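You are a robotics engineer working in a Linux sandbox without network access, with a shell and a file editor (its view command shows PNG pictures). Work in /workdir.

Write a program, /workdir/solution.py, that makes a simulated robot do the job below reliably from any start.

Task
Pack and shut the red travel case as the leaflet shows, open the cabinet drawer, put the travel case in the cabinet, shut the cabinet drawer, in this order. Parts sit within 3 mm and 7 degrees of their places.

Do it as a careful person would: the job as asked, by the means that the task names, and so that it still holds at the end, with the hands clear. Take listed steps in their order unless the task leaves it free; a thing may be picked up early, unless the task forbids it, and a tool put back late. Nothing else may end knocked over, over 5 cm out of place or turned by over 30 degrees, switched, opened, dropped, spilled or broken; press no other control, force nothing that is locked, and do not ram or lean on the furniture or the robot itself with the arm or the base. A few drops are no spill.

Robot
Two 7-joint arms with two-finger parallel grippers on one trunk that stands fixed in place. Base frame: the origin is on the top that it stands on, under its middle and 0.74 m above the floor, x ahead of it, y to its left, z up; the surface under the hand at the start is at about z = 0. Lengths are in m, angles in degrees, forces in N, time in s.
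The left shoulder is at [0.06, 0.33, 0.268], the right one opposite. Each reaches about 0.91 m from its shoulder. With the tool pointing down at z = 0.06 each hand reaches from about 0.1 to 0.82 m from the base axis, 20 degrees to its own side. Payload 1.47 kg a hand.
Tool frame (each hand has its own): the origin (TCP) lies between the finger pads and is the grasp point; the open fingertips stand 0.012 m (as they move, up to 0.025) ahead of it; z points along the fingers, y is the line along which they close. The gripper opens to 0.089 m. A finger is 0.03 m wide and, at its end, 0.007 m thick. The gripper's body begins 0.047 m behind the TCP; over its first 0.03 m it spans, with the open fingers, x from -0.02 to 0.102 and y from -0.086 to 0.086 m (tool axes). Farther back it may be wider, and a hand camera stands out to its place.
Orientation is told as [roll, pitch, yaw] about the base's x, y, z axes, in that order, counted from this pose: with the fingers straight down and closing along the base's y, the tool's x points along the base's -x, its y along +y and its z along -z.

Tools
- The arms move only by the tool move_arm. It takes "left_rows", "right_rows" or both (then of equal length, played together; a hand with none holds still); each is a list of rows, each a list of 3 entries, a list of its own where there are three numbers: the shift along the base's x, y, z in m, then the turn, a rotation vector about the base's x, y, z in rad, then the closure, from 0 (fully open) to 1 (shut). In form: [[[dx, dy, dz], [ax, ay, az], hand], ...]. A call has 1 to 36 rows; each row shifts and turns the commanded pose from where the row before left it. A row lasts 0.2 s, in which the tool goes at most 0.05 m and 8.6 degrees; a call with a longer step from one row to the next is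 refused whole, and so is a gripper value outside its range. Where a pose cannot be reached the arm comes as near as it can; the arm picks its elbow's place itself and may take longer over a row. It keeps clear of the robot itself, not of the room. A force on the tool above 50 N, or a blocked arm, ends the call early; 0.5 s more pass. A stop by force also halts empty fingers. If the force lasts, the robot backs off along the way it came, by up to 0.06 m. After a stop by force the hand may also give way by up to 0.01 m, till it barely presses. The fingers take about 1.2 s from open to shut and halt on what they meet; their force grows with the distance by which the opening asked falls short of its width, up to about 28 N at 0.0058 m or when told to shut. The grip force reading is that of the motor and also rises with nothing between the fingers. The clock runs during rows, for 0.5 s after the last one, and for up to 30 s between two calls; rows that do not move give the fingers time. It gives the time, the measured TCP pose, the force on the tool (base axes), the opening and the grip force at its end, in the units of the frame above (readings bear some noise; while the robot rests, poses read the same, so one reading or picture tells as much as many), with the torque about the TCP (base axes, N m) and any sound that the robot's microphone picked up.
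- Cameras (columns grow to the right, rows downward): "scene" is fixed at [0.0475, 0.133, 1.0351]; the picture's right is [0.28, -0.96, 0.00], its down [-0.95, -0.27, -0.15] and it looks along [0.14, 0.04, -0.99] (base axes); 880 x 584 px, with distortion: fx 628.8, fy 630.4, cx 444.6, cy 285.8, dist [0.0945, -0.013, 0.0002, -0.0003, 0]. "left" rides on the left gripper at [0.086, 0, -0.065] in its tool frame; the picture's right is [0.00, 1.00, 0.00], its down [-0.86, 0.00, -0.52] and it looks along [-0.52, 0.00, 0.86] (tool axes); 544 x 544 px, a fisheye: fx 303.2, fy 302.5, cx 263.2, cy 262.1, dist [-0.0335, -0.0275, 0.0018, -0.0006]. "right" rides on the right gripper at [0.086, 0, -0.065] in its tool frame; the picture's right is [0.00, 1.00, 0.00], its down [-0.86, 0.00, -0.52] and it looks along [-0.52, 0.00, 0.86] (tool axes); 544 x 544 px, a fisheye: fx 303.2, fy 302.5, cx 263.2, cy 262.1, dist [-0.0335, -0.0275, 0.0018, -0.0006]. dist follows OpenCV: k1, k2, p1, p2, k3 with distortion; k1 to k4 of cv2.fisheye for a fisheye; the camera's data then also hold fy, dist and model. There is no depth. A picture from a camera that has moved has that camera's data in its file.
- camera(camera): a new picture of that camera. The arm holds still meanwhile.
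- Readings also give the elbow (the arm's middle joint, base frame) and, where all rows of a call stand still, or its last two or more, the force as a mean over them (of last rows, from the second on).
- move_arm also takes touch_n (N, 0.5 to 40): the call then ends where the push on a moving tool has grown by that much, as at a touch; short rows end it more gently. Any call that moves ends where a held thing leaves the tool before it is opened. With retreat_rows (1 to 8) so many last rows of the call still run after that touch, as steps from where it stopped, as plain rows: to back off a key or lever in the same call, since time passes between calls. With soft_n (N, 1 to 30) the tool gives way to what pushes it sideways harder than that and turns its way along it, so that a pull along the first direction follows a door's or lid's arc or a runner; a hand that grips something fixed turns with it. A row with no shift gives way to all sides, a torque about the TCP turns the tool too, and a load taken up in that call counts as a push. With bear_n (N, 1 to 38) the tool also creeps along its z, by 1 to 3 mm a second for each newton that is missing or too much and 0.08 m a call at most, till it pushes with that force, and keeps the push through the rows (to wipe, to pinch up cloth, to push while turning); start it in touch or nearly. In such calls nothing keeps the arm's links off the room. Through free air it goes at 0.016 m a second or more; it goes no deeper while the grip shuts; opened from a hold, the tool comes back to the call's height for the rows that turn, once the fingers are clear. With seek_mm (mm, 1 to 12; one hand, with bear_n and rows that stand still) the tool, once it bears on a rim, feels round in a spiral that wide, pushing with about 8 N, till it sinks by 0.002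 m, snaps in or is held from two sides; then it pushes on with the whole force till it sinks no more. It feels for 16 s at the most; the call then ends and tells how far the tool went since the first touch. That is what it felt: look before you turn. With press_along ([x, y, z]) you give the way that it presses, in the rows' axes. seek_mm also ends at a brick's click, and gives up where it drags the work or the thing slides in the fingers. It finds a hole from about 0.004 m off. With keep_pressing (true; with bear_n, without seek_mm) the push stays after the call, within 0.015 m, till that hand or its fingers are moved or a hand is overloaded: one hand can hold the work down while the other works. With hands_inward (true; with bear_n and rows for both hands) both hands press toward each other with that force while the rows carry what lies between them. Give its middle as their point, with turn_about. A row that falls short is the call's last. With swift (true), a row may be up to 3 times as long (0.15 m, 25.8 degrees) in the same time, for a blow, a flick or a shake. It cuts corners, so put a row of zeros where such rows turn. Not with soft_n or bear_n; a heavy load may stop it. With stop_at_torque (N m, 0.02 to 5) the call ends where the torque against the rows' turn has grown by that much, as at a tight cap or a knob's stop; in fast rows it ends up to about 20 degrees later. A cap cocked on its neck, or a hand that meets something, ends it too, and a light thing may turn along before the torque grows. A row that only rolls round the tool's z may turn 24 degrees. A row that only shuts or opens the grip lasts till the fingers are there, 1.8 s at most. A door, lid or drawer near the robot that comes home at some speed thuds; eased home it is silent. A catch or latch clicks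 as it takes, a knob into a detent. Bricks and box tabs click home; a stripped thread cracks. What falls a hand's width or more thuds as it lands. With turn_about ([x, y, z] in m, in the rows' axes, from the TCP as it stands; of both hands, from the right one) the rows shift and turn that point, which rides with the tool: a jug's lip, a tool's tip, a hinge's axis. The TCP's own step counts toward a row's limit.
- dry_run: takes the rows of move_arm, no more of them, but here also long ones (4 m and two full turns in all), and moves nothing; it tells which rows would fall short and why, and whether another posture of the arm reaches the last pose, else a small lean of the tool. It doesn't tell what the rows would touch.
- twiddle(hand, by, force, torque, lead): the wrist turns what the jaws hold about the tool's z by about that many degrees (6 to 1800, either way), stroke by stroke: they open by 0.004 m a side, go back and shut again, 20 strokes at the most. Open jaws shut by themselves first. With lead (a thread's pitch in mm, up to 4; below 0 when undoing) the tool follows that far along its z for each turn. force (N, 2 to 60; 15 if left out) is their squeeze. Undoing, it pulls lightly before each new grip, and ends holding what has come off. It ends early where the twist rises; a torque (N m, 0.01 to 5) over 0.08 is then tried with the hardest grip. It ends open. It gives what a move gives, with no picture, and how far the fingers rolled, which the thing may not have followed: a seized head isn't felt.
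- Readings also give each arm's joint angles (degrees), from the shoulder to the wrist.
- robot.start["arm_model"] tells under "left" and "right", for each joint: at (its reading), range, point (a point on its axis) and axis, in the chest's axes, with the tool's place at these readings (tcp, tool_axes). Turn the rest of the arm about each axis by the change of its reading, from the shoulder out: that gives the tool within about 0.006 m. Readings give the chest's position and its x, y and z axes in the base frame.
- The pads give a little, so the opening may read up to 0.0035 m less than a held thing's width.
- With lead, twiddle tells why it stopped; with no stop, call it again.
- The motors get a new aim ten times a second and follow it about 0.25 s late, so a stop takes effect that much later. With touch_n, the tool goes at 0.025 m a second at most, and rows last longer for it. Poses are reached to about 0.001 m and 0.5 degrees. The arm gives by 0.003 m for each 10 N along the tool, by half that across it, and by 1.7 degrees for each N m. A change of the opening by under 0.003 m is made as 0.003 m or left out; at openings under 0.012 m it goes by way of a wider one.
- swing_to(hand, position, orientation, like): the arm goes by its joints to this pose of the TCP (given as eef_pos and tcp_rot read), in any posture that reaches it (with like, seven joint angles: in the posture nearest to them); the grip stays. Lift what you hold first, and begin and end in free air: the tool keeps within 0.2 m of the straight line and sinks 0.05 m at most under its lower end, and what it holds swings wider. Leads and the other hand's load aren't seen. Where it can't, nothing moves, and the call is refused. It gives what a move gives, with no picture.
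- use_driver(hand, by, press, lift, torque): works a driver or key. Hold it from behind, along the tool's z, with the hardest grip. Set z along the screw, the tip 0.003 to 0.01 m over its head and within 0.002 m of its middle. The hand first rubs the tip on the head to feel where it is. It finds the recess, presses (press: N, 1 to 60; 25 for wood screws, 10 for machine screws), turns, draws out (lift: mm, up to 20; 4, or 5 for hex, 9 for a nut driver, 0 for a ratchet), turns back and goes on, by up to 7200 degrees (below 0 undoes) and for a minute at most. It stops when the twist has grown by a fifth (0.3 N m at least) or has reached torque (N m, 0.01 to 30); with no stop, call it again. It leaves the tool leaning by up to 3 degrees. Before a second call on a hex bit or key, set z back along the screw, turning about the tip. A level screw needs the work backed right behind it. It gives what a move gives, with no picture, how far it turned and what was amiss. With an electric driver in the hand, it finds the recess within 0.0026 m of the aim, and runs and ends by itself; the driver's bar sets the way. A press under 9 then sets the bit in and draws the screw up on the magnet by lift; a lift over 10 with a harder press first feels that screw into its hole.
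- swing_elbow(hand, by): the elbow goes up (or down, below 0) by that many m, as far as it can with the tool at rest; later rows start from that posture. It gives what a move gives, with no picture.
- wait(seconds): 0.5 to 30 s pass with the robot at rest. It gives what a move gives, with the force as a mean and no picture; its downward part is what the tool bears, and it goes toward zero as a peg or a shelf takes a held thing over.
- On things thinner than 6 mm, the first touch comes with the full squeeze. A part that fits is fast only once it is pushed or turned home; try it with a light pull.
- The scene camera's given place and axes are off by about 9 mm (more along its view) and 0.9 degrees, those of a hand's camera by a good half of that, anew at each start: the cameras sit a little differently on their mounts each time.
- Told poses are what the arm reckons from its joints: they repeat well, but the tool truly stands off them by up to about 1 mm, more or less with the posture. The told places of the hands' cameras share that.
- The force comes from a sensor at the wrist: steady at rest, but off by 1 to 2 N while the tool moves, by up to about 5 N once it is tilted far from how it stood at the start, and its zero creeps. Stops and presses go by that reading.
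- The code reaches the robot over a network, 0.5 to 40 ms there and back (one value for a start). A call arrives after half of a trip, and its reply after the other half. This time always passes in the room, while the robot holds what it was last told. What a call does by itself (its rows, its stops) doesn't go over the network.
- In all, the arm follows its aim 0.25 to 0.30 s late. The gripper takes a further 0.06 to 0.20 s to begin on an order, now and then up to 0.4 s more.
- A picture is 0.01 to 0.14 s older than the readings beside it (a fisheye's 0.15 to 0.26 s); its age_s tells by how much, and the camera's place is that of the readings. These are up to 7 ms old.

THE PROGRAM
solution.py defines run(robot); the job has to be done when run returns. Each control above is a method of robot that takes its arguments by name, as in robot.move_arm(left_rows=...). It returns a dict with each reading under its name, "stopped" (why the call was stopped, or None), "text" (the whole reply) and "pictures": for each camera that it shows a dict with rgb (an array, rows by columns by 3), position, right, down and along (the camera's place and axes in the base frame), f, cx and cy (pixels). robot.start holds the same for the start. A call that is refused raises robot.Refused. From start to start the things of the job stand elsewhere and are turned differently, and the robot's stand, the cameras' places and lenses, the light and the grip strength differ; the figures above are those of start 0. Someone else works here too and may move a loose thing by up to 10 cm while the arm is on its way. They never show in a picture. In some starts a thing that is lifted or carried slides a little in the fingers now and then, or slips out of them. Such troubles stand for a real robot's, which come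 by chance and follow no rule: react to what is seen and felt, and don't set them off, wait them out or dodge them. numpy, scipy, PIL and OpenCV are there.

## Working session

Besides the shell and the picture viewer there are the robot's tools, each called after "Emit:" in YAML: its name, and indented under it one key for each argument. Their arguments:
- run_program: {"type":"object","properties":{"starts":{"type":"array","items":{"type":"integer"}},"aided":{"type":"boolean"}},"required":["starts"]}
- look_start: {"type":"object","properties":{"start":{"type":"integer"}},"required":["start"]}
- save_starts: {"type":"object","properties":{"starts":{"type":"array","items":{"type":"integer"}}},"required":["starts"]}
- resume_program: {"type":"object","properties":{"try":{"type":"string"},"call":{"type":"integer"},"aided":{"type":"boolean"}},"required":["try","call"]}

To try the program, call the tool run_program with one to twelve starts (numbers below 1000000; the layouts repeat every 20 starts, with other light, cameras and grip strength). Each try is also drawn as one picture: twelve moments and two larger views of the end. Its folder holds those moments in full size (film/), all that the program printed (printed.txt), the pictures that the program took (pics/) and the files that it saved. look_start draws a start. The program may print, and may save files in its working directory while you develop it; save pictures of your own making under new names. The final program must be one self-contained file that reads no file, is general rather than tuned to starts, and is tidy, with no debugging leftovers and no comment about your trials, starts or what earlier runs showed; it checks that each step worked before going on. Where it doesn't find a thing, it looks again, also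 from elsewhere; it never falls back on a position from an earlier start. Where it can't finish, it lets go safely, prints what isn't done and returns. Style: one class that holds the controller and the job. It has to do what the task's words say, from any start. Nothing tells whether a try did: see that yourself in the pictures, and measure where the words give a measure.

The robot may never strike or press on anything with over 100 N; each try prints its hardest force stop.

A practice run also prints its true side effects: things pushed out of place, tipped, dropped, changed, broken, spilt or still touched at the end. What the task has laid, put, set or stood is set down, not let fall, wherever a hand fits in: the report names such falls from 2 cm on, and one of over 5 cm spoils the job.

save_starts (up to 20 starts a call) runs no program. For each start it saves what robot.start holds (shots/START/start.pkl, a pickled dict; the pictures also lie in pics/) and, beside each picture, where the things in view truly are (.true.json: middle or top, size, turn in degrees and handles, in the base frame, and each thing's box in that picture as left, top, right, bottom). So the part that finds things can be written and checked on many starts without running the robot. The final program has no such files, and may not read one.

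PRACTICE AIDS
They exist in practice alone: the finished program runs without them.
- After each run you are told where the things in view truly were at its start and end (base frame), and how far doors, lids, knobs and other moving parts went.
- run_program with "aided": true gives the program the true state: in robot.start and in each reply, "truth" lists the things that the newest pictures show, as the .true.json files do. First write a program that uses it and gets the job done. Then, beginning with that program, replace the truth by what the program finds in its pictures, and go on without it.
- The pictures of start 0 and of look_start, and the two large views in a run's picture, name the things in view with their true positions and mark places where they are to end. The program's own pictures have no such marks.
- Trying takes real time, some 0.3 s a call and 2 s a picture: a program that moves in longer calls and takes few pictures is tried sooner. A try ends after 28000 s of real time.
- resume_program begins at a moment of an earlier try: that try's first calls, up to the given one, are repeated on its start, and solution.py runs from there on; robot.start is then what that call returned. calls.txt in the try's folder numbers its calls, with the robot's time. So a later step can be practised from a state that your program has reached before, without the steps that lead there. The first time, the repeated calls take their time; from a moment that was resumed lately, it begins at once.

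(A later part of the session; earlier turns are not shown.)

```bash
cd /workdir; sed -n 1,400p dev/e_job.py
```

```text
class Job:
    """The controller of the two arms and the steps of the job."""

    def __init__(self, robot):
        self.robot = robot
        self.readings = robot.start
        self.aim = {hand: self.pose(hand) for hand in SIDE}
        self.opening = {hand: self.gap(hand) for hand in SIDE}
        self.mount = {hand: np.zeros(6) for hand in SIDE}
        self.load = {hand: [] for hand in SIDE}  # points of what a hand holds, in its tool frame
        self.level = 0.  # the table's height as the right arm tells it
        self.things = {}  # the places of all that stands on the table
        self.homes = {}  # where things stood that had to be moved aside
        self.laid = set()  # the tools that have left the rest

    # ------------------------------------------------------------------------------ controller

    def pose(self, hand):
        return np.r_[1000 * np.array(self.readings[hand + '_eef_pos']), self.readings[hand + '_tcp_rot'][::-1]]

    def gap(self, hand):
        return 1000 * self.readings[hand + '_finger_gap']

    def rows(self, hand, poses, pace, turn_pace):
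        rows, last = [], self.aim[hand]
        closure = float(np.clip(1 - self.opening[hand] / FULL_GAP, 0, 1))
        for pose in poses:
            shift, turn = pose[:3] - last[:3], Rotation.from_matrix(axes(pose) @ axes(last).T).as_rotvec()
            count = int(max(np.linalg.norm(shift) / pace, np.degrees(np.linalg.norm(turn)) / turn_pace)) + 1
            rows += [[(shift / count / 1000).tolist(), (turn / count).tolist(), closure]] * count
            last = pose
        return rows

    def move(self, hand, poses, pace=45., touch=None):
        """Go through poses at so many mm a row. With touch, stop at that force and tell whether it came."""
        poses = np.atleast_2d(poses)
        rows = self.rows(hand, poses, pace, min(pace, 8.3))
        self.aim[hand] = poses[-1]
        for first in range(0, len(rows), 36):
            limits = {'touch_n': touch} if touch else {}
            reply = self.readings = self.robot.move_arm(**{hand + '_rows': rows[first:first + 36]}, **limits)
            if reply['stopped'] or 'short by' in reply['text']:
                self.aim[hand] = self.pose(hand)
                if touch and 'as much as was asked' in str(reply['stopped']):
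                    return True
                raise Setback(f"the {hand} arm stopped: {reply['stopped'] or 'out of reach'}")
        return False

    def trim(self, hand, tolerance=.3):
        """Take out what the tool still stands off its aim."""
        goal, pose = self.aim[hand], self.pose(hand)
        if np.linalg.norm(goal[:3] - pose[:3]) > tolerance:
            self.aim[hand] = pose
            self.move(hand, goal)

    def shove(self, hand, pose):
        """Go level to a pose against friction, making up for what the arm gives, and ease off there."""
        for _ in range(3):
            self.move(hand, self.aim[hand] + (pose - self.pose(hand)) * [1, 1, 0, 0, 0, 0], 2)
        self.move(hand, np.r_[self.pose(hand)[:2], self.aim[hand][2:]], 3)

    def fingers(self, hand, gap):
        if gap != self.opening[hand]:
            self.opening[hand] = gap
            self.move(hand, self.aim[hand])
        return self.gap(hand)

    def reaches(self, hand, poses):
        poses = poses[np.unique(np.linspace(0, len(poses) - 1, 36).round().astype(int))]
        return 'short' not in self.robot.dry_run(**{hand + '_rows': self.rows(hand, poses, np.inf, np.inf)})['text']

    def swing(self, hand, pose, joints):
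        """Go to a pose by the joints, with the upper arm untwisted and the last four joints near these."""
        azimuth = bearing(hand, posture(hand, pose)[0] + SHOULDER[hand])
        self.readings = self.robot.swing_to(hand=hand, position=(pose[:3] / 1000).tolist(),
                                            orientation=pose[:2:-1].tolist(), like=[-SIDE[hand] * azimuth, 0, 0, *joints])
        self.aim[hand] = self.pose(hand)

    def untwist(self, hand):
        """Undo the twist that the upper arm gathers as it moves, which would narrow its reach."""
        joints = self.readings[hand + '_joint angles']
        if abs(joints[2]) > 45 and not len(self.load[hand]):
            with suppress(Setback, self.robot.Refused):
                self.move(hand, raised(self.aim[hand], 60 - np.clip(hand_clearance(self.aim[hand], self.things), 20, 60)))
                self.swing(hand, self.aim[hand], joints[3:])

    def route(self, hand, goal, then=()):
        """A way to a pose over the top of things, or None unless that and the poses to follow are in reach."""
        ways, other = [], self.aim[OTHER[hand]]
        for way, cost in routes(hand, self.aim[hand], goal):
            apart = hands_apart(way, other) - min(hands_apart(self.aim[hand], other) - 8, 25)
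            lack = np.maximum(10 - np.minimum(room(hand, way, self.things, self.load[hand]), apart), 0)
            cruise = way[way[:, 2] == way[:, 2].max()]
            if lack.max() < 22 and hand_clearance(cruise, self.things, self.load[hand]).min() > 1:
                ways.append((cost + lack.max() + lack.mean(), way))
        ways = [way for _, way in sorted(ways, key=lambda entry: entry[0])[:5]]
        low = [self.kept_low(hand, way) for way in ways[:3]]
        ways = ([*way, goal] for way in (low + ways if len(self.load[hand]) else ways + low))
        return next((way for way in ways if self.reaches(hand, np.array([*way, *then]))), None)

    def kept_low(self, hand, way):
        """A way that rises only where it has to."""
        low = raised(way, np.minimum(self.aim[hand][2] - way[:, 2], 0))
        count = np.cumprod(room(hand, low, self.things, self.load[hand]) > 4).sum()
        return [*low[:count], *way[count - 1:]] if count else way

    def travel(self, hand, goal, then=(), pace=45.):
        """Go to a pose if there is a route, and tell whether there was."""
        way = self.route(hand, goal, then)
        if way:
            self.move(hand, way, pace)
            self.trim(hand, 1.2)
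        return bool(way)

    def approach(self, hand, plans, but=(), cost=0., pace=45.):
        """Of several plans (option, step, pose), go to the start of the best one and give its index."""
        self.untwist(hand)
        plans = np.array(plans, ndmin=3)
        turn = np.array([abs(winding(hand, plan[0]) - winding(hand, self.aim[hand])).max() for plan in plans])
        margins = room(hand, plans, self.obstacles(*but)).min(1)
        for index in np.argsort(cost + turn / 30 - np.minimum(margins, 15))[:6]:
            if margins[index] > -12 and self.travel(hand, plans[index, 0], plans[index, 1:], pace):
                return index
        raise Setback(f'the {hand} arm finds no way there')

    def obstacles(self, *but):
        return {name: place for name, place in self.things.items() if name not in but}

    def park(self, hand):
        if np.linalg.norm(self.aim[hand][:3] - PARK[hand][:3]) > 20:
            self.approach(hand, PARK[hand])

    def touch_down(self, hand, pose):
        """Feel for a surface that the tool should meet at this pose; give the height at the touch."""
        if self.move(hand, raised(pose, 4), 5, touch=2) or not self.move(hand, raised(pose, -5), 1, touch=1.5):
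            raise Setback('a surface is not where it seems')
        return self.pose(hand)[2]

    def grasp(self, hand, pose, gap, width):
        """Come down on a thing with the fingers at that gap, and close them on its width."""
        self.fingers(hand, gap)
        if self.move(hand, pose, 5, touch=3) and np.linalg.norm(self.aim[hand][:3] - pose[:3]) > min(width / 5, 4):
            raise Setback('the fingers met something on the way down')
        if not max(width - 4, .8) < self.fingers(hand, 0) < width + 2.5:
            self.release(hand, gap)
            raise Setback('the grip missed')

    def release(self, hand, gap, rise=40):
        self.load[hand] = []
        self.fingers(hand, gap)
        self.move(hand, raised(self.aim[hand], np.array([12, rise])), 12)

    def take_along(self, hand, name):
        """Count a thing to the hand that has grasped it, no longer to the table."""
        points = footprint(name, self.things[name])
        self.load[hand] = (points - self.aim[hand][:3]) @ axes(self.aim[hand])
        return self.things.pop(name)

    def let_go(self):
        """Set down what is held where it is, and lift the hands off."""
        for hand in SIDE:
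            self.aim[hand] = self.pose(hand)
            if len(self.load[hand]):
                self.move(hand, raised(self.aim[hand], 27 - self.aim[hand][2]), 4, touch=3)
            if self.aim[hand][2] < 110 or len(self.load[hand]):
                self.release(hand, self.gap(hand) + 8 if self.opening[hand] == 0 else self.opening[hand], 60)

    # --------------------------------------------------------------------------------- looking

    def picture(self, hand):
        self.readings = self.robot.wait(seconds=.6)
        picture = self.robot.camera(camera=hand)['pictures'][hand]
        return make_view(picture, self.pose(hand), self.gap(hand), self.mount[hand])

    def look(self, hand, point, span):
        """A view from straight above a point, with little turning of the hand."""
        turn, pitch = grid(range(-180, 180, 20), (18, 6, 30))
        poses = by(at([*point[:2], self.aim[hand][3]], 0, 0, point[2] + span, turn, pitch), CAMERA)
        self.approach(hand, poses[:, None], cost=abs(pitch - 18) / 4)
        return self.picture(hand)

    def locate(self, hand, name, span=160, base=0.):
        """Look closely at a thing, following it if it has been moved. Gives the last view."""
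        for far in (0, 1, 0, 1, 0):
            known = self.things[name]
            view = self.look(hand, [*known[:2], base + 10], span + 150 * far)
            place = self.recognise(view, name, known, 60 + 100 * far, base)
            if place is not None:
                self.things[name] = place
                if not far and np.linalg.norm(place[:2] - known[:2]) < 30:
                    return view
        raise Setback(f'the {name} is not to be seen')

    def recognise(self, view, name, near, reach, base=0.):
        """The place of a thing if a view shows it within a reach of a place, else None."""
        place, score = match([view], name, near, reach, 60, base)
        if score < .3:
            return None
        if name in EDGES:
            place, _ = fit(view, name, place, not view['mount'].any()) or (None, None)
        return place

    def follow_case(self, view):
        """Update the open case's place from a view, or from a new one. Gives the view that showed it."""
        place = self.recognise(view, 'case', self.things['case'], 25)
        if place is None:
            return self.locate('right', 'case')
        self.things['case'] = place
        return view

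    def survey(self):
        """Find the things from high above, from more places as long as one is missing."""
        views = [make_view(self.robot.start['pictures'][hand], self.aim[hand], self.gap(hand), self.mount[hand])
                 for hand in SIDE] if self.readings is self.robot.start else []
        for hand in SIDE:
            self.move(hand, raised(self.aim[hand], max(330 - self.aim[hand][2], 0)))
        for count, (hand, x, y) in enumerate(LOOKOUTS):
            if count > 1:
                self.park(OTHER[hand])
            pose = np.array([x, y, 330., 180, 15, 0])
            self.swing(hand, pose, [110, 0, 80, -SIDE[hand] * bearing(hand, pose)])
            views.append(self.picture(hand))
            if count > 0:
                found = {name: match(views, name, np.array([400., 0, -90]), (600, 350), spread)
                         for name, spread in (('case', 180), ('rest', 180), ('cabinet', 80), ('leaflet', 60))}
                self.things = {name: place for name, (place, score) in found.items() if score > .25}
                if len(self.things) == len(found):
                    self.things['drawer'] = self.things['cabinet']
                    return
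        raise Setback('not seen: ' + ', '.join(name for name in found if name not in self.things))

    def calibrate(self, hand):
        """Find how the hand's camera truly sits, from views of the open case from all sides."""
        self.park(OTHER[hand])
        self.mount[hand][:] = 0
        self.locate(hand, 'case', 190)
        views, traces = [], []
        for twist, span, pitch, aside in ((260, 170, 18, 55), (260, 170, 18, -55), (180, 240, 18, 0),
                                          (100, 170, 18, 55), (100, 170, 18, -55), (150, 150, 0, 0)):
            point = np.r_[self.things['case'][:2], 10]
            turn, lean = grid((0, 20, -20, 45, -45), (0, 12, -12, 25, -25))
            poses = by(sighting(point, span, bearing(hand, point) - twist + turn, pitch + lean), [0, aside, 0])
            self.approach(hand, poses[:, None], cost=abs(turn) / 8 + abs(lean) / 4)
            views.append(self.picture(hand))
            found = fit(views[-1], 'case', match(views[-1:], 'case', self.things['case'], 20, 5)[0], 1)
            if not found:
                raise Setback('the case does not show clearly')
            traces.append(found[1])
        place, mount, misfit = solve(views, traces, self.things['case'], self.mount[hand], 1, .5)
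        if misfit > .45:
            raise Setback('the views of the case disagree')
        self.things['case'], self.mount[hand][:] = place, mount

    # ----------------------------------------------------------------------------- making room

    def plan_table(self):
        """Places for the case and the rest at which the hands have room, moving both little."""
        fixed, case, rest = self.obstacles('case', 'rest'), self.things['case'], self.things['rest']
        cases = np.vstack([case, spots(range(-140, -39, 10))])
        case_worth = np.minimum(packing_room(cases, fixed), 22) - 100 * (abs(wrap(cases[:, 2] + 90)) > 51)
        case_worth += np.clip(np.max([lid_room(hand, cases, fixed) for hand in SIDE], 0), 0, 15) / 3
        case_worth -= 8 * ramp(cases[:, 1], 100, 200)
        case_worth[0] += 4
        rests = np.vstack([rest, rest + grid(range(-100, 241, 20), range(-300, 161, 20), range(-60, 61, 20)).T])
        rests = rests[(picking_room(rests, fixed) > 0) | (np.arange(len(rests)) == 0)]
        slides = sweep(rest, rests)
        dragging = np.max([room('right', rest_grip(slides, end, flip), fixed).min(1)
                           for end, flip in product((1, -1), (0, 180))], 0)
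        dragging = np.minimum(dragging, clearance(footprint('rest', slides[:, 1:]), fixed).min((1, 2)) + 5)
        dragging[0] = np.inf
        rest_worth = np.minimum(np.minimum(picking_room(rests, fixed), dragging), 22)
        rest_worth -= np.linalg.norm((rests - rest) * [1, 1, 3], axis=1) / 50
        rest_worth[0] += 8
        cases, case_worth = cases[case_worth > 0], case_worth[case_worth > 0]
        keep = np.argsort(-rest_worth)[:300]
        rests, rest_worth = rests[keep], rest_worth[keep]
        if not len(cases):
            raise Setback('there is no room to work at the case')
        apart = np.array([distance(footprint('case', cases), 'rest', place).min(-1) for place in rests])
        worth = rest_worth[:, None] + case_worth + np.minimum(apart - 30, 0)
        r, c = np.unravel_index(worth.argmax(), worth.shape)
        return cases[c], rests[r]

    def arrange(self):
        """Bring the case and the rest to where the two hands can work on them."""
        self.park('left')
        self.locate('right', 'rest', 230)
        case, rest = self.plan_table()
        if np.linalg.norm(rest - self.things['rest']) > 1:
            swept = footprint('rest', sweep(self.things['rest'], rest)).reshape(-1, 3)
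            if distance(swept, 'case', self.things['case']).min() < 15:
                asides = np.vstack([case, spots(case[2:])])
                free = np.min([distance(swept, 'case', asides[:, None]).min(-1) - 10,
                               room('right', hinge_grip(asides, 5, 0), self.obstacles('case')),
                               clearance(footprint('case', asides), self.obstacles('case')).min(-1)], 0)
                self.move_case(asides[np.argmax(np.minimum(free, 15) - np.linalg.norm(asides - case, axis=1) / 50)])
            self.drag_rest(rest)
        self.move_case(case)

    def move_case(self, goal):
        """Carry the open case by its hinge, beside the tools if it holds any."""
        for _ in range(3):
            self.locate('right', 'case')
            off = self.things['case'] - goal
            if np.linalg.norm(off[:2]) < 8 and abs(wrap(off[2])) < 5:
                return
            x, flip = grid((38,) if self.laid else (5, 38, -48), (0, 180))
            here, there = hinge_grip(self.things['case'], x, flip), hinge_grip(goal, x, flip)
            plans = np.stack([raised(here, 25), here], 1)
            ending = np.minimum(room('right', there, self.obstacles('case')), 15)
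            index = self.approach('right', plans, ['case'], abs(x) / 10 - ending)
            self.grasp('right', here[index], 26, 7)
            self.carry('right', 'case', goal, there[index], 15)
            self.release('right', 22)
        raise Setback('the case does not stay where it is put')

    def carry(self, hand, name, goal, pose, height):
        """Lift the grasped case, take it to a place and lower it till it stands."""
        width = self.gap(hand)
        self.take_along(hand, name)
        try:
            self.move(hand, raised(self.aim[hand], 12), 5)
            self.approach(hand, raised(pose, height), [name, 'drawer', 'cabinet'], pace=25)
            if abs(self.gap(hand) - width) > 3:
                raise Setback('the case has slipped')
            self.move(hand, raised(pose, -2), 3, touch=3)
        finally:
            self.things[name] = goal + np.r_[self.aim[hand][:2] - pose[:2], self.aim[hand][3] - pose[3]]

    def drag_rest(self, goal):
        """Slide the rest over the table by the end of its rails."""
        for _ in range(3):
            self.locate('right', 'rest', 230)
            start = self.things['rest']
            if np.linalg.norm(start - goal) < 8:
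                return
            plans = [rest_grip(sweep(start, goal), end, flip) for end, flip in product((1, -1), (0, 180))]
            plan = plans[self.approach('right', [[raised(plan[0], 30), *plan] for plan in plans], ['rest'])]
            self.grasp('right', plan[0], 62, 41)
            self.homes.setdefault('rest', start)
            self.things['rest'] = goal
            self.move('right', plan, 5, touch=12)
            self.release('right', 55)
        raise Setback('the rest does not stay where it is put')

    # --------------------------------------------------------------------------------- packing

    def feel_level(self):
        """Touch the floor of the case, to know heights as the right arm tells them."""
        self.fingers('right', 0)
        pose = at(self.things['case'], 35, -29, BASE_FLOOR + fingertip(0))
        self.approach('right', [raised(pose, 20), pose], ['case'])
        self.level = self.touch_down('right', pose) - pose[2]
        self.release('right', 30)

    def pack(self, tool):
        """Bring a tool from the rest under its loop."""
        self.park('left')
        if tool.name not in self.laid:
            self.pick(tool)
            self.lay(tool)
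        self.push_home(tool)

    def pick(self, tool):
        grip_x, grip_z = tool.grip
        for _ in range(3):
            berth = shifted(self.things['rest'], 0, tool.berth)
            self.approach('right', at(berth, grip_x, 0, 90))
            self.fingers('right', tool.width + 14)
            view = self.picture('right')
            place, score = match([view], tool.name, berth, (8, 8), 10, RAIL_TOP)
            if score > .35:
                break
            self.locate('right', 'rest', 230)
        else:
            raise Setback(f'the {tool.name} is not to be seen')
        gap = tool.width + 14
        pose = at(place, 28, 0, RAIL_TOP + fingertip(gap))
        self.move('right', raised(pose, 12), 15)
        rail = self.touch_down('right', pose)
        pose = at(place, grip_x, 0, rail + grip_z)
        self.move('right', [raised(self.aim['right'], 1), at(place, grip_x, 0, rail + max(grip_z, 1)), pose], 8)
        self.grasp('right', pose, gap, tool.width)
        depth = self.pose('right')[2] - rail + fingertip(gap)
        self.load['right'] = [[x, 0, depth] for x in (grip_x + tool.length / 2, grip_x - tool.length / 2)]
        self.move('right', raised(pose, 20), 6)

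    def hand_over(self, taker, pose, width):
        """Take the tool out of the other hand, which then draws back."""
        giver = OTHER[taker]
        self.fingers(taker, 24)
        self.approach(taker, [by(pose, [0, 0, 90]), pose])
        self.move(taker, by(pose, [0, 0, 20]), 20)
        self.trim(taker)
        self.grasp(taker, pose, 24, width)
        self.load[taker], self.load[giver] = [[x, 0, PINCH + 3] for x in (-60, 60)], []
        self.fingers(giver, 24)
        self.move(giver, by(self.aim[giver], [0, 0, 90]), 20)
```

```bash
cd /workdir; sed -n 401,800p dev/e_job.py
```

```text
    def turn_over(self, tool, backward, on_side):
        """Pass the held tool to the left hand, spin it end over end and take it back by its rear:
        from above, which turns it half round its length, or from the right, which turns it a quarter."""
        across = tool.width if on_side else tool.height
        depth = self.load['right'][0][2] - across / 2
        self.approach('right', passing('right', 33, 180 * backward, 12, depth), pace=30)
        spin = [passing('left', 0, 180, 90), by(np.r_[MEETING, 90, 90, 0], [0, 0, PINCH]), passing('left', 0, 0, 90)]
        self.hand_over('left', spin[0], across)
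        self.move('left', spin)
        self.hand_over('right', passing('right', -33, 180, 78 if on_side else 12), tool.width)
        self.move('left', by(np.array(spin[::-1]), [0, 0, 90]))
        self.park('left')

    def put_on_rest(self, tool, grip_x, flip=0):
        """Lay the held tool in its berth."""
        pose = at(self.things['rest'], grip_x, tool.berth, RAIL_TOP + self.level + self.load['right'][0][2], flip)
        self.approach('right', [raised(pose, 20), pose], ['rest'], pace=30)
        self.move('right', pose, 3, touch=2)
        self.release('right', self.gap('right') + 12)

    def tip_in_hand(self, view, tool):
        """The underside of the held tool's tip, in the tool frame."""
        pose, depth = self.pose('right'), self.load['right'][0][2]
        held = np.r_[pose[:2], pose[3]]
        place, score = match([on_red(view)], tool.name, shifted(held, -tool.grip[0]), (8, 2), 0, pose[2] - depth)
        if score < .25 or self.gap('right') < max(tool.width - 4, .8):
            raise Setback(f'the {tool.name} is not in the hand as it should be')
        x, y = local(held, shifted(place, -tool.length / 2))
        return np.array([-x, y, depth])

    def lay(self, tool):
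        """Slide the tip of the held tool into its loop and let it lie on the case's floor."""
        self.approach('right', at(self.things['case'], 68, -28.8, 64), pace=35)
        view = self.picture('right')
        tip = self.tip_in_hand(view, tool)
        if self.follow_case(view) is not view:
            self.approach('right', at(self.things['case'], 68, -28.8, 64), pace=35)
        floor = tool.floor + self.level
        depth, first, last, skew = tool.feed

        def tip_at(inside, z, pitch=first, yaw=.7 * skew):
            return by(at(self.things['case'], LOOP_MOUTH - inside, tool.lane, z, yaw, pitch), tip)

        self.move('right', tip_at(-3, floor + 4), 10)
        self.trim('right')
        self.move('right', tip_at(-3, floor - 1), 1, touch=1.5)
        if self.move('right', [tip_at(min(depth, 14), floor - .5), tip_at(depth, floor - .3, last, skew)], 2, touch=5):
            self.move('right', raised(self.aim['right'], .5))
        self.laid.add(tool.name)
        self.release('right', max(12, tool.width + 3.5))

    def lie_of(self, view, tool):
        """The place of a tool in or near its lane, in the case's frame."""
        case = self.things['case']
        lining = at(case, *grid(np.linspace(-66, 66, 5), np.sign(tool.lane) * np.array([4, 53.5]), [RIM]))
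        loop = at(case, *grid((-27.5, -16), (tool.lane - 9, tool.lane + 9), (tool.floor, tool.floor + tool.height + 2)))
        view = masked(on_red(view), covered(view, lining[:, :3]) * (1 - covered(view, loop[:, :3])))
        place, score = match([view], tool.name, shifted(case, 0, tool.lane), (34, 5), 10, tool.floor)
        if score < .2:
            raise Setback(f'the {tool.name} is not in its lane')
        return np.r_[local(case, place), wrap(place[2] - case[2])]

    def push_home(self, tool):
        """Push a laid tool through its loop till it is seen to be in its place. The pushes aim
        a little short, since a tool is hard to bring back."""
        goal, before = LOOP_X + tool.heel[0], np.inf
        for count in range(8):
            view = self.follow_case(self.look('right', at(self.things['case'], -5, tool.lane, 10)[:3], 150))
            lie = self.lie_of(view, tool)
            left = lie[0] - LOOP_X
            if left < 1.2 + .2 * count and np.hypot(left, lie[1] - tool.lane) < 2.4 and abs(lie[2]) < 5.5:
                return
            if abs(left) < 6 and (count and left < 0 or abs(before - left) < 2):
                goal -= left - .7
            before = left
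            if left < 0 or lie[0] + tool.heel[0] > 58:
                self.drag(tool, lie, 1.5 - left if left < 0 else -15)
            else:
                self.push(tool, lie, goal)
        raise Setback(f'the {tool.name} does not go into its place')

    @contextmanager
    def case_held(self, forward):
        """Have the left hand bear on the case: on its front rims against a forward push, else
        on the floor behind them, between the lanes."""
        over = holder(self.things['case'], -72 if forward else -49.5, 25)
        away = by(over, [0, 0, 45])
        self.fingers('left', 58 if forward else 34)
        self.approach('left', [away, over], ['case'])
        self.move('left', over, 15)
        if not self.move('left', raised(over, -17), 1.5, touch=3):
            raise Setback('the left hand missed the case')
        self.move('left', raised(self.aim['left'], -3))
        yield
        self.move('left', [over, away], 12)
        self.park('left')

    def push(self, tool, lie, goal):
        """Push a tool's rear end to a goal with the back of a finger, steering it onto the middle
        of its lane. A rear end close to the wall is started with the other finger outside the wall."""
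        heel_x, heel_y, _ = shifted(lie, tool.heel[0])
        gap, goal = (0, goal) if heel_x < 50 else (24, 42)
        start = heel_x + min(((53.4 if gap == 0 else 60.4) - heel_x) / 2, 5)
        steer = np.clip(1.45 * (tool.lane - heel_y), -9, 9)
        y = np.sign(tool.lane) * np.clip(abs(tool.lane) - 4, 21 + abs(steer) / 2, 36 - abs(steer) / 2)
        z = tool.floor + tool.heel[1] + self.level + fingertip(gap)
        xs = np.array([start, start, heel_x, (heel_x + 3 * goal) / 4, goal]) + FINGER + gap / 2
        plans = np.array([at(self.things['case'], xs, y + steer * np.array([-.5, -.5, -.5, .5, .5]),
                             z + np.array([15, 0, 0, 0, 0]), yaw) for yaw in (-90, 90)])
        plan = plans[self.approach('right', plans, ['case'])]
        ahead = unit(plan[2] - plan[1])
        self.fingers('right', gap)
        with self.case_held(True):
            case, _ = fit(self.picture('right'), 'case', self.things['case']) or (self.things['case'], None)
            plan[:, :2] += (shifted(case, heel_x, y) - shifted(self.things['case'], heel_x, y))[:2]
            self.things['case'] = case
            self.move('right', plan[0], 5)
            self.trim('right')
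            for _ in range(4):
                if not self.move('right', plan[1], 2, touch=2):
                    break
                plan[2:, 2] = self.aim['right'][2] + .4
                if plan[2, 2] < z + tool.height + .5:
                    break
                plan[1] += 1.2 * ahead
                plan[2:, 2] = z
                self.move('right', [raised(self.aim['right'], 2), raised(plan[1], 11)], 4)
            self.move('right', plan[2:], 2, touch=8)
            back = self.aim['right'] - 2 * ahead
            self.move('right', [back, raised(back, 25)], 12)

    def drag(self, tool, lie, way):
        """Slide a tool along its lane with an edge of the fingertips pressed on its back."""
        x, y, _ = shifted(lie, min(tool.heel[0] - 5, 55 - lie[0]))
        z = tool.floor + tool.height + self.level
        turn, lean = grid((0, 20, -20, 35, -35), (25, 15))[..., None]
        plans = by(at(self.things['case'], x + np.array([0, 0, way]), y, z + np.array([15, 0, 0]), 180 + turn, -lean),
                   [14, 0, fingertip(0)])
        plan = plans[self.approach('right', plans, ['case'], (abs(turn) / 5 - lean / 2)[:, 0])]
        self.fingers('right', 0)
        with self.case_held(way < 0):
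            self.trim('right')
            plan[1:, 2] = self.touch_down('right', plan[1]) - 5
            self.move('right', plan[1], 2)
            self.shove('right', plan[2])
            self.move('right', raised(self.aim['right'], np.array([6, 25])), 8)

    # --------------------------------------------------------------------------------- the lid

    def shut_case(self):
        """Swing the lid over and press it home, till the case is seen and felt to be shut."""
        hand = 'right'
        for _ in range(4):
            seen = self.sight_case(hand)
            if seen == 'case':
                hand = self.make_room_for_lid()
                self.raise_lid(hand)
            elif seen and self.press_lid(hand):
                return
            self.lower_lid(hand)
        raise Setback('the lid does not shut')

    def sight_case(self, hand):
        """Look at the case and keep it under the name of the state that it is seen in. Gives that
        name, or None if it looks neither open nor shut, as when its lid stands."""
        self.park(OTHER[hand])
        state = 'case' if 'case' in self.things else 'shut case'
        hinge = shifted(self.things[state], 0, HALF * (state == 'shut case'))
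        for span, reach in ((220, 60), (340, 170)):
            view = self.look(hand, at(hinge, 0, -15, 10)[:3], span)
            for name, place in (('case', hinge), ('shut case', shifted(hinge, 0, -HALF))):
                place = self.recognise(view, name, place, reach)
                if place is not None:
                    self.things = {**self.obstacles('case', 'shut case'), name: place}
                    return name
        if state == 'case':
            raise Setback('the case is not to be seen')

    def make_room_for_lid(self):
        """Move the case if no hand has room to swing its lid. Gives the hand that is to do it."""
        others, case = self.obstacles('case'), self.things['case']
        cases = np.vstack([case, spots(range(-180, 180, 15))])
        margins = np.array([lid_room(hand, cases, others) for hand in SIDE])
        free = np.minimum(clearance(footprint('case', cases), others).min(-1) - 10,
                          np.max([room('right', hinge_grip(cases, 38, flip), others) for flip in (0, 180)], 0))
        effort = np.linalg.norm(cases[:, :2] - case[:2], axis=1) + abs(wrap(cases[:, 2] - case[2]))
        worth = np.minimum(np.minimum(margins, free), 22) - effort / 30
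        worth[:, 0] = margins[:, 0] + 18
        for side, index in zip(*np.unravel_index(np.argsort(-worth, None)[:8], worth.shape)):
            hand = list(SIDE)[side]
            self.park(OTHER[hand])
            if any(self.route(hand, arc[0], arc) for arc in lid_arcs(cases[index], 6)
                   if room(hand, arc, others).min() > 0):
                if index:
                    self.park('left')
                    self.move_case(cases[index])
                return hand
        raise Setback('there is no room to swing the lid')

    def raise_lid(self, hand):
        """Pinch the lid's end wall and swing it up till it stands."""
        self.park(OTHER[hand])
        self.locate(hand, 'case')
        case = self.things['case']
        arcs = lid_arcs(case, 6)
        arc = arcs[self.approach(hand, arcs, ['case'])]
        self.grasp(hand, arc[1], 13, 2.5)
        self.things = {**self.obstacles('case'), 'shut case': shifted(case, 0, -HALF)}
        self.move(hand, arc[2:-2], 5, touch=10)
        self.fingers(hand, 13)
        self.move(hand, withdrawal(self.aim[hand], 18), 12)

    def lower_lid(self, hand):
        """With a finger on either side of the standing lid's edge, tip it over and ease it down."""
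        hinge = shifted(self.things['shut case'], 0, HALF)
        starts = at(hinge, 35, -3, 62, np.array([0, 180]))
        flip = 180 * self.approach(hand, np.stack([raised(starts, 50), starts], 1), ['shut case'])
        self.fingers(hand, 80)
        if self.move(hand, starts[flip // 180], 6, touch=3):
            raise Setback('the fingers met the lid on the way down')
        self.fingers(hand, 45)
        for ajar in (78, 66, 54, 44, 36, 30, 25, 21):
            pose, self.opening[hand] = astride(hinge, ajar, flip)
            self.move(hand, pose, 4)
        aside = raised(self.aim[hand], 0)
        aside[:2] = shifted(np.r_[aside[:2], hinge[2]], 0, -5)[:2]
        self.move(hand, [aside, raised(aside, 50)], 4)

    def press_lid(self, hand, base=0.):
        """Press on the lid near its clasp, and tell whether it lies as low as a shut lid does."""
        self.fingers(hand, 0)
        poses = at(self.things['shut case'], 0, -8, base + SHUT_HEIGHT + fingertip(0), np.arange(0, 360, 90))
        pose = poses[self.approach(hand, np.stack([raised(poses, 60), poses], 1), ['shut case', 'drawer'])]
        shut = not self.move(hand, raised(pose, 4), 5, touch=3) and self.move(hand, raised(pose, -5), 1.5, touch=3)
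        if shut:
            self.move(hand, raised(self.aim[hand], -3), 1.5)
        self.move(hand, raised(pose, 60), 15)
        return shut

    # ----------------------------------------------------------------------------- the cabinet

    def out(self):
        return -local(self.things['cabinet'], self.things['drawer'])[1]

    def read_drawer(self, hand):
        """Look where the cabinet stands and how far its drawer is out."""
        self.park(OTHER[hand])
        for span, reach in ((290, 30), (350, 120), (250, 120)):
            view = self.look(hand, at(self.things['cabinet'], 0, -85 - self.out() / 2, 44)[:3], span)
            cabinet = self.recognise(view, 'cabinet', self.things['cabinet'], reach)
            if cabinet is not None:
                for part, y, out, play, least in (('drawer', -88, 78, 62, .45), ('knob', -112, 8, 10, .22)):
                    place, score = match([view], part, shifted(cabinet, 0, y - out), (0, play), 0)
                    if score > least:
                        out = np.clip(y - local(cabinet, place)[1], 0, DRAWER_TRAVEL)
                        self.things.update(cabinet=cabinet, drawer=shifted(cabinet, 0, -out))
                        return
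        raise Setback('the drawer is not to be seen')

    def nudge_cabinet(self):
        """If the robot is in the drawer's way, slide the cabinet back a little by the shut drawer's knob."""
        for _ in range(2):
            cabinet = self.things['cabinet']
            moved = np.linalg.norm((cabinet - self.homes.setdefault('cabinet', cabinet))[:2])
            behind = clearance(footprint('cabinet', cabinet), self.obstacles('cabinet', 'drawer'), ()).min()
            way = min(DRAWER_TRAVEL + 2 - drawer_limit(cabinet), 41 - moved, behind - 5)
            if way > 3:
                self.read_drawer(self.stroke(0, way))

    def clear_drawers_way(self):
        """Have the shut case lie clear of the drawer, where a hand that reaches into it can take it."""
        self.read_drawer('left')
        self.nudge_cabinet()
        cabinet = self.things['cabinet']
        out = min(drawer_limit(cabinet), DRAWER_TRAVEL)
        others = {**self.obstacles('shut case'), 'drawer': shifted(cabinet, 0, -out)}
        places = np.vstack([self.things['shut case'], spots(range(-90, 90, 30))])
        reaching = [np.minimum(body_room(hand, places, 0, others),
                               body_room(hand, berth_in_drawer(cabinet, out), DRAWER_FLOOR, {})) for hand in SIDE]
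        free = np.minimum(np.max(reaching, 0), clearance(footprint('shut case', places), others).min(-1) - 15)
        if free[0] < 8:
            now = self.obstacles('shut case')
            carrying = np.array([body_room(hand, places, 0, now) for hand in SIDE])
            carrying = np.minimum(carrying, carrying[:, :1])
            best = np.argmax(np.minimum(np.minimum(free, carrying.max(0)), 20)
                             - np.linalg.norm(places[:, :2] - places[0, :2], axis=1) / 40)
            hand = list(SIDE)[carrying[:, best].argmax()]
            self.put(hand, places[best], 0, 15)
            self.locate(hand, 'shut case', 200)

    def slide_drawer(self, opening):
        """Pull the drawer out as far as it comes, or push it home; with a new grip where room ends."""
        hand, before = 'left', -np.inf
        for _ in range(5):
            self.read_drawer(hand)
            goal = min(drawer_limit(self.things['cabinet']), DRAWER_TRAVEL) if opening else 0
            blocked = opening and 100 < self.out() < before + 2
            if abs(self.out() - goal) < 2.5 or blocked:
                return
            before, hand = self.out(), self.stroke(goal)
        raise Setback('the drawer does not go all the way')

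    def stroke(self, goal, beyond=0.):
        """Slide the drawer toward a goal with one grip, and the cabinet so far beyond. Gives the hand."""
        cabinet, start = self.things['cabinet'], self.out()
        inward = at(cabinet, 0, 1) - at(cabinet)
        for hand, poses, gap, width, out in drawer_strokes(cabinet, start, goal, self.obstacles('drawer'))[:30]:
            self.park(OTHER[hand])
            self.untwist(hand)
            if self.travel(hand, withdrawal(poses[0], 45)[0], [*poses, *withdrawal(poses[-1] + beyond * inward, 45)]):
                self.grasp(hand, poses[0], gap, width)
                end = self.aim[hand] + (start - out) * inward
                self.things.update(cabinet=shifted(cabinet, 0, beyond), drawer=shifted(cabinet, 0, beyond - out))
                if beyond:
                    self.shove(hand, end + beyond * inward)
                elif not self.move(hand, end - np.clip(start - out, -6, 6) * inward, 5, touch=7):
                    self.move(hand, end + {0: 4, DRAWER_TRAVEL: -2}.get(out, 0) * inward, 1, touch=4)
                self.fingers(hand, gap)
                self.move(hand, withdrawal(self.aim[hand], 45), 15)
                return hand
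        raise Setback('no hand reaches the drawer')

    def put(self, hand, goal, base, height):
        """Take the shut case across its width, and set it down at a place from that height."""
        self.park(OTHER[hand])
        self.locate(hand, 'shut case', 200)
        flip, turn, pitch = grid((0, 180), (0, 180), BODY_PITCHES)
        here, there = body_grip(self.things['shut case'], 0, flip, pitch), body_grip(goal, base, flip + turn, pitch)
        ending = np.minimum(room(hand, there, {} if base else self.obstacles('shut case')), 25)
        swing = np.array([abs(winding(hand, a) - winding(hand, b))[0] for a, b in zip(here, there)])
        index = self.approach(hand, np.stack([raised(here, 35), here], 1), ['shut case'], pitch / 10 + swing / 30 - ending)
        self.grasp(hand, here[index], 75, 56)
        self.carry(hand, 'shut case', goal + [0, 0, turn[index]], there[index], height)
        self.release(hand, 63, height + 20)

    def stow_case(self):
        """Set the shut case down in the open drawer."""
        berth = berth_in_drawer(self.things['cabinet'], self.out())
        margins = {hand: min(body_room(hand, self.things['shut case'], 0, self.obstacles('shut case')),
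                             body_room(hand, berth, DRAWER_FLOOR, {})) for hand in SIDE}
        hand = max(margins, key=margins.get)
        self.read_drawer(hand)
        self.put(hand, berth_in_drawer(self.things['cabinet'], self.out()), DRAWER_FLOOR, 66)
        self.locate(hand, 'shut case', 220, DRAWER_FLOOR)
        del self.things['shut case']

    # --------------------------------------------------------------------------------- the job

    def tidy_up(self):
        """Slide the rest back to where it stood, and take the hands away."""
        self.park('left')
        if 'rest' in self.homes:
            self.drag_rest(self.homes['rest'])
        self.park('right')

    def steps(self):
        return [('find the things', self.survey),
                ("calibrate the right hand's camera", partial(self.calibrate, 'right')),
                ('make room to work', self.arrange),
                ('feel the height of the case', self.feel_level),
                ("calibrate the left hand's camera", partial(self.calibrate, 'left')),
                *[(f'pack the {tool.name}', partial(self.pack, tool)) for tool in TOOLS],
                ('shut the case', self.shut_case),
                ("clear the drawer's way", self.clear_drawers_way),
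                ('open the drawer', partial(self.slide_drawer, True)),
                ('put the case in the drawer', self.stow_case),
                ('shut the drawer', partial(self.slide_drawer, False)),
                ('tidy up', self.tidy_up)]

    def run(self):
        steps = self.steps()
        for index, (name, step) in enumerate(steps):
            for _ in range(4):
                try:
                    step()
                    break
                except (Setback, self.robot.Refused) as setback:
                    print(f'{name}: {setback}')
                    with suppress(Setback, self.robot.Refused):
                        self.let_go()
            else:
                print('Not done: ' + ', '.join(name for name, _ in steps[index:]))
                return
        print('Done.')


def run(robot):
    Job(robot).run()
```

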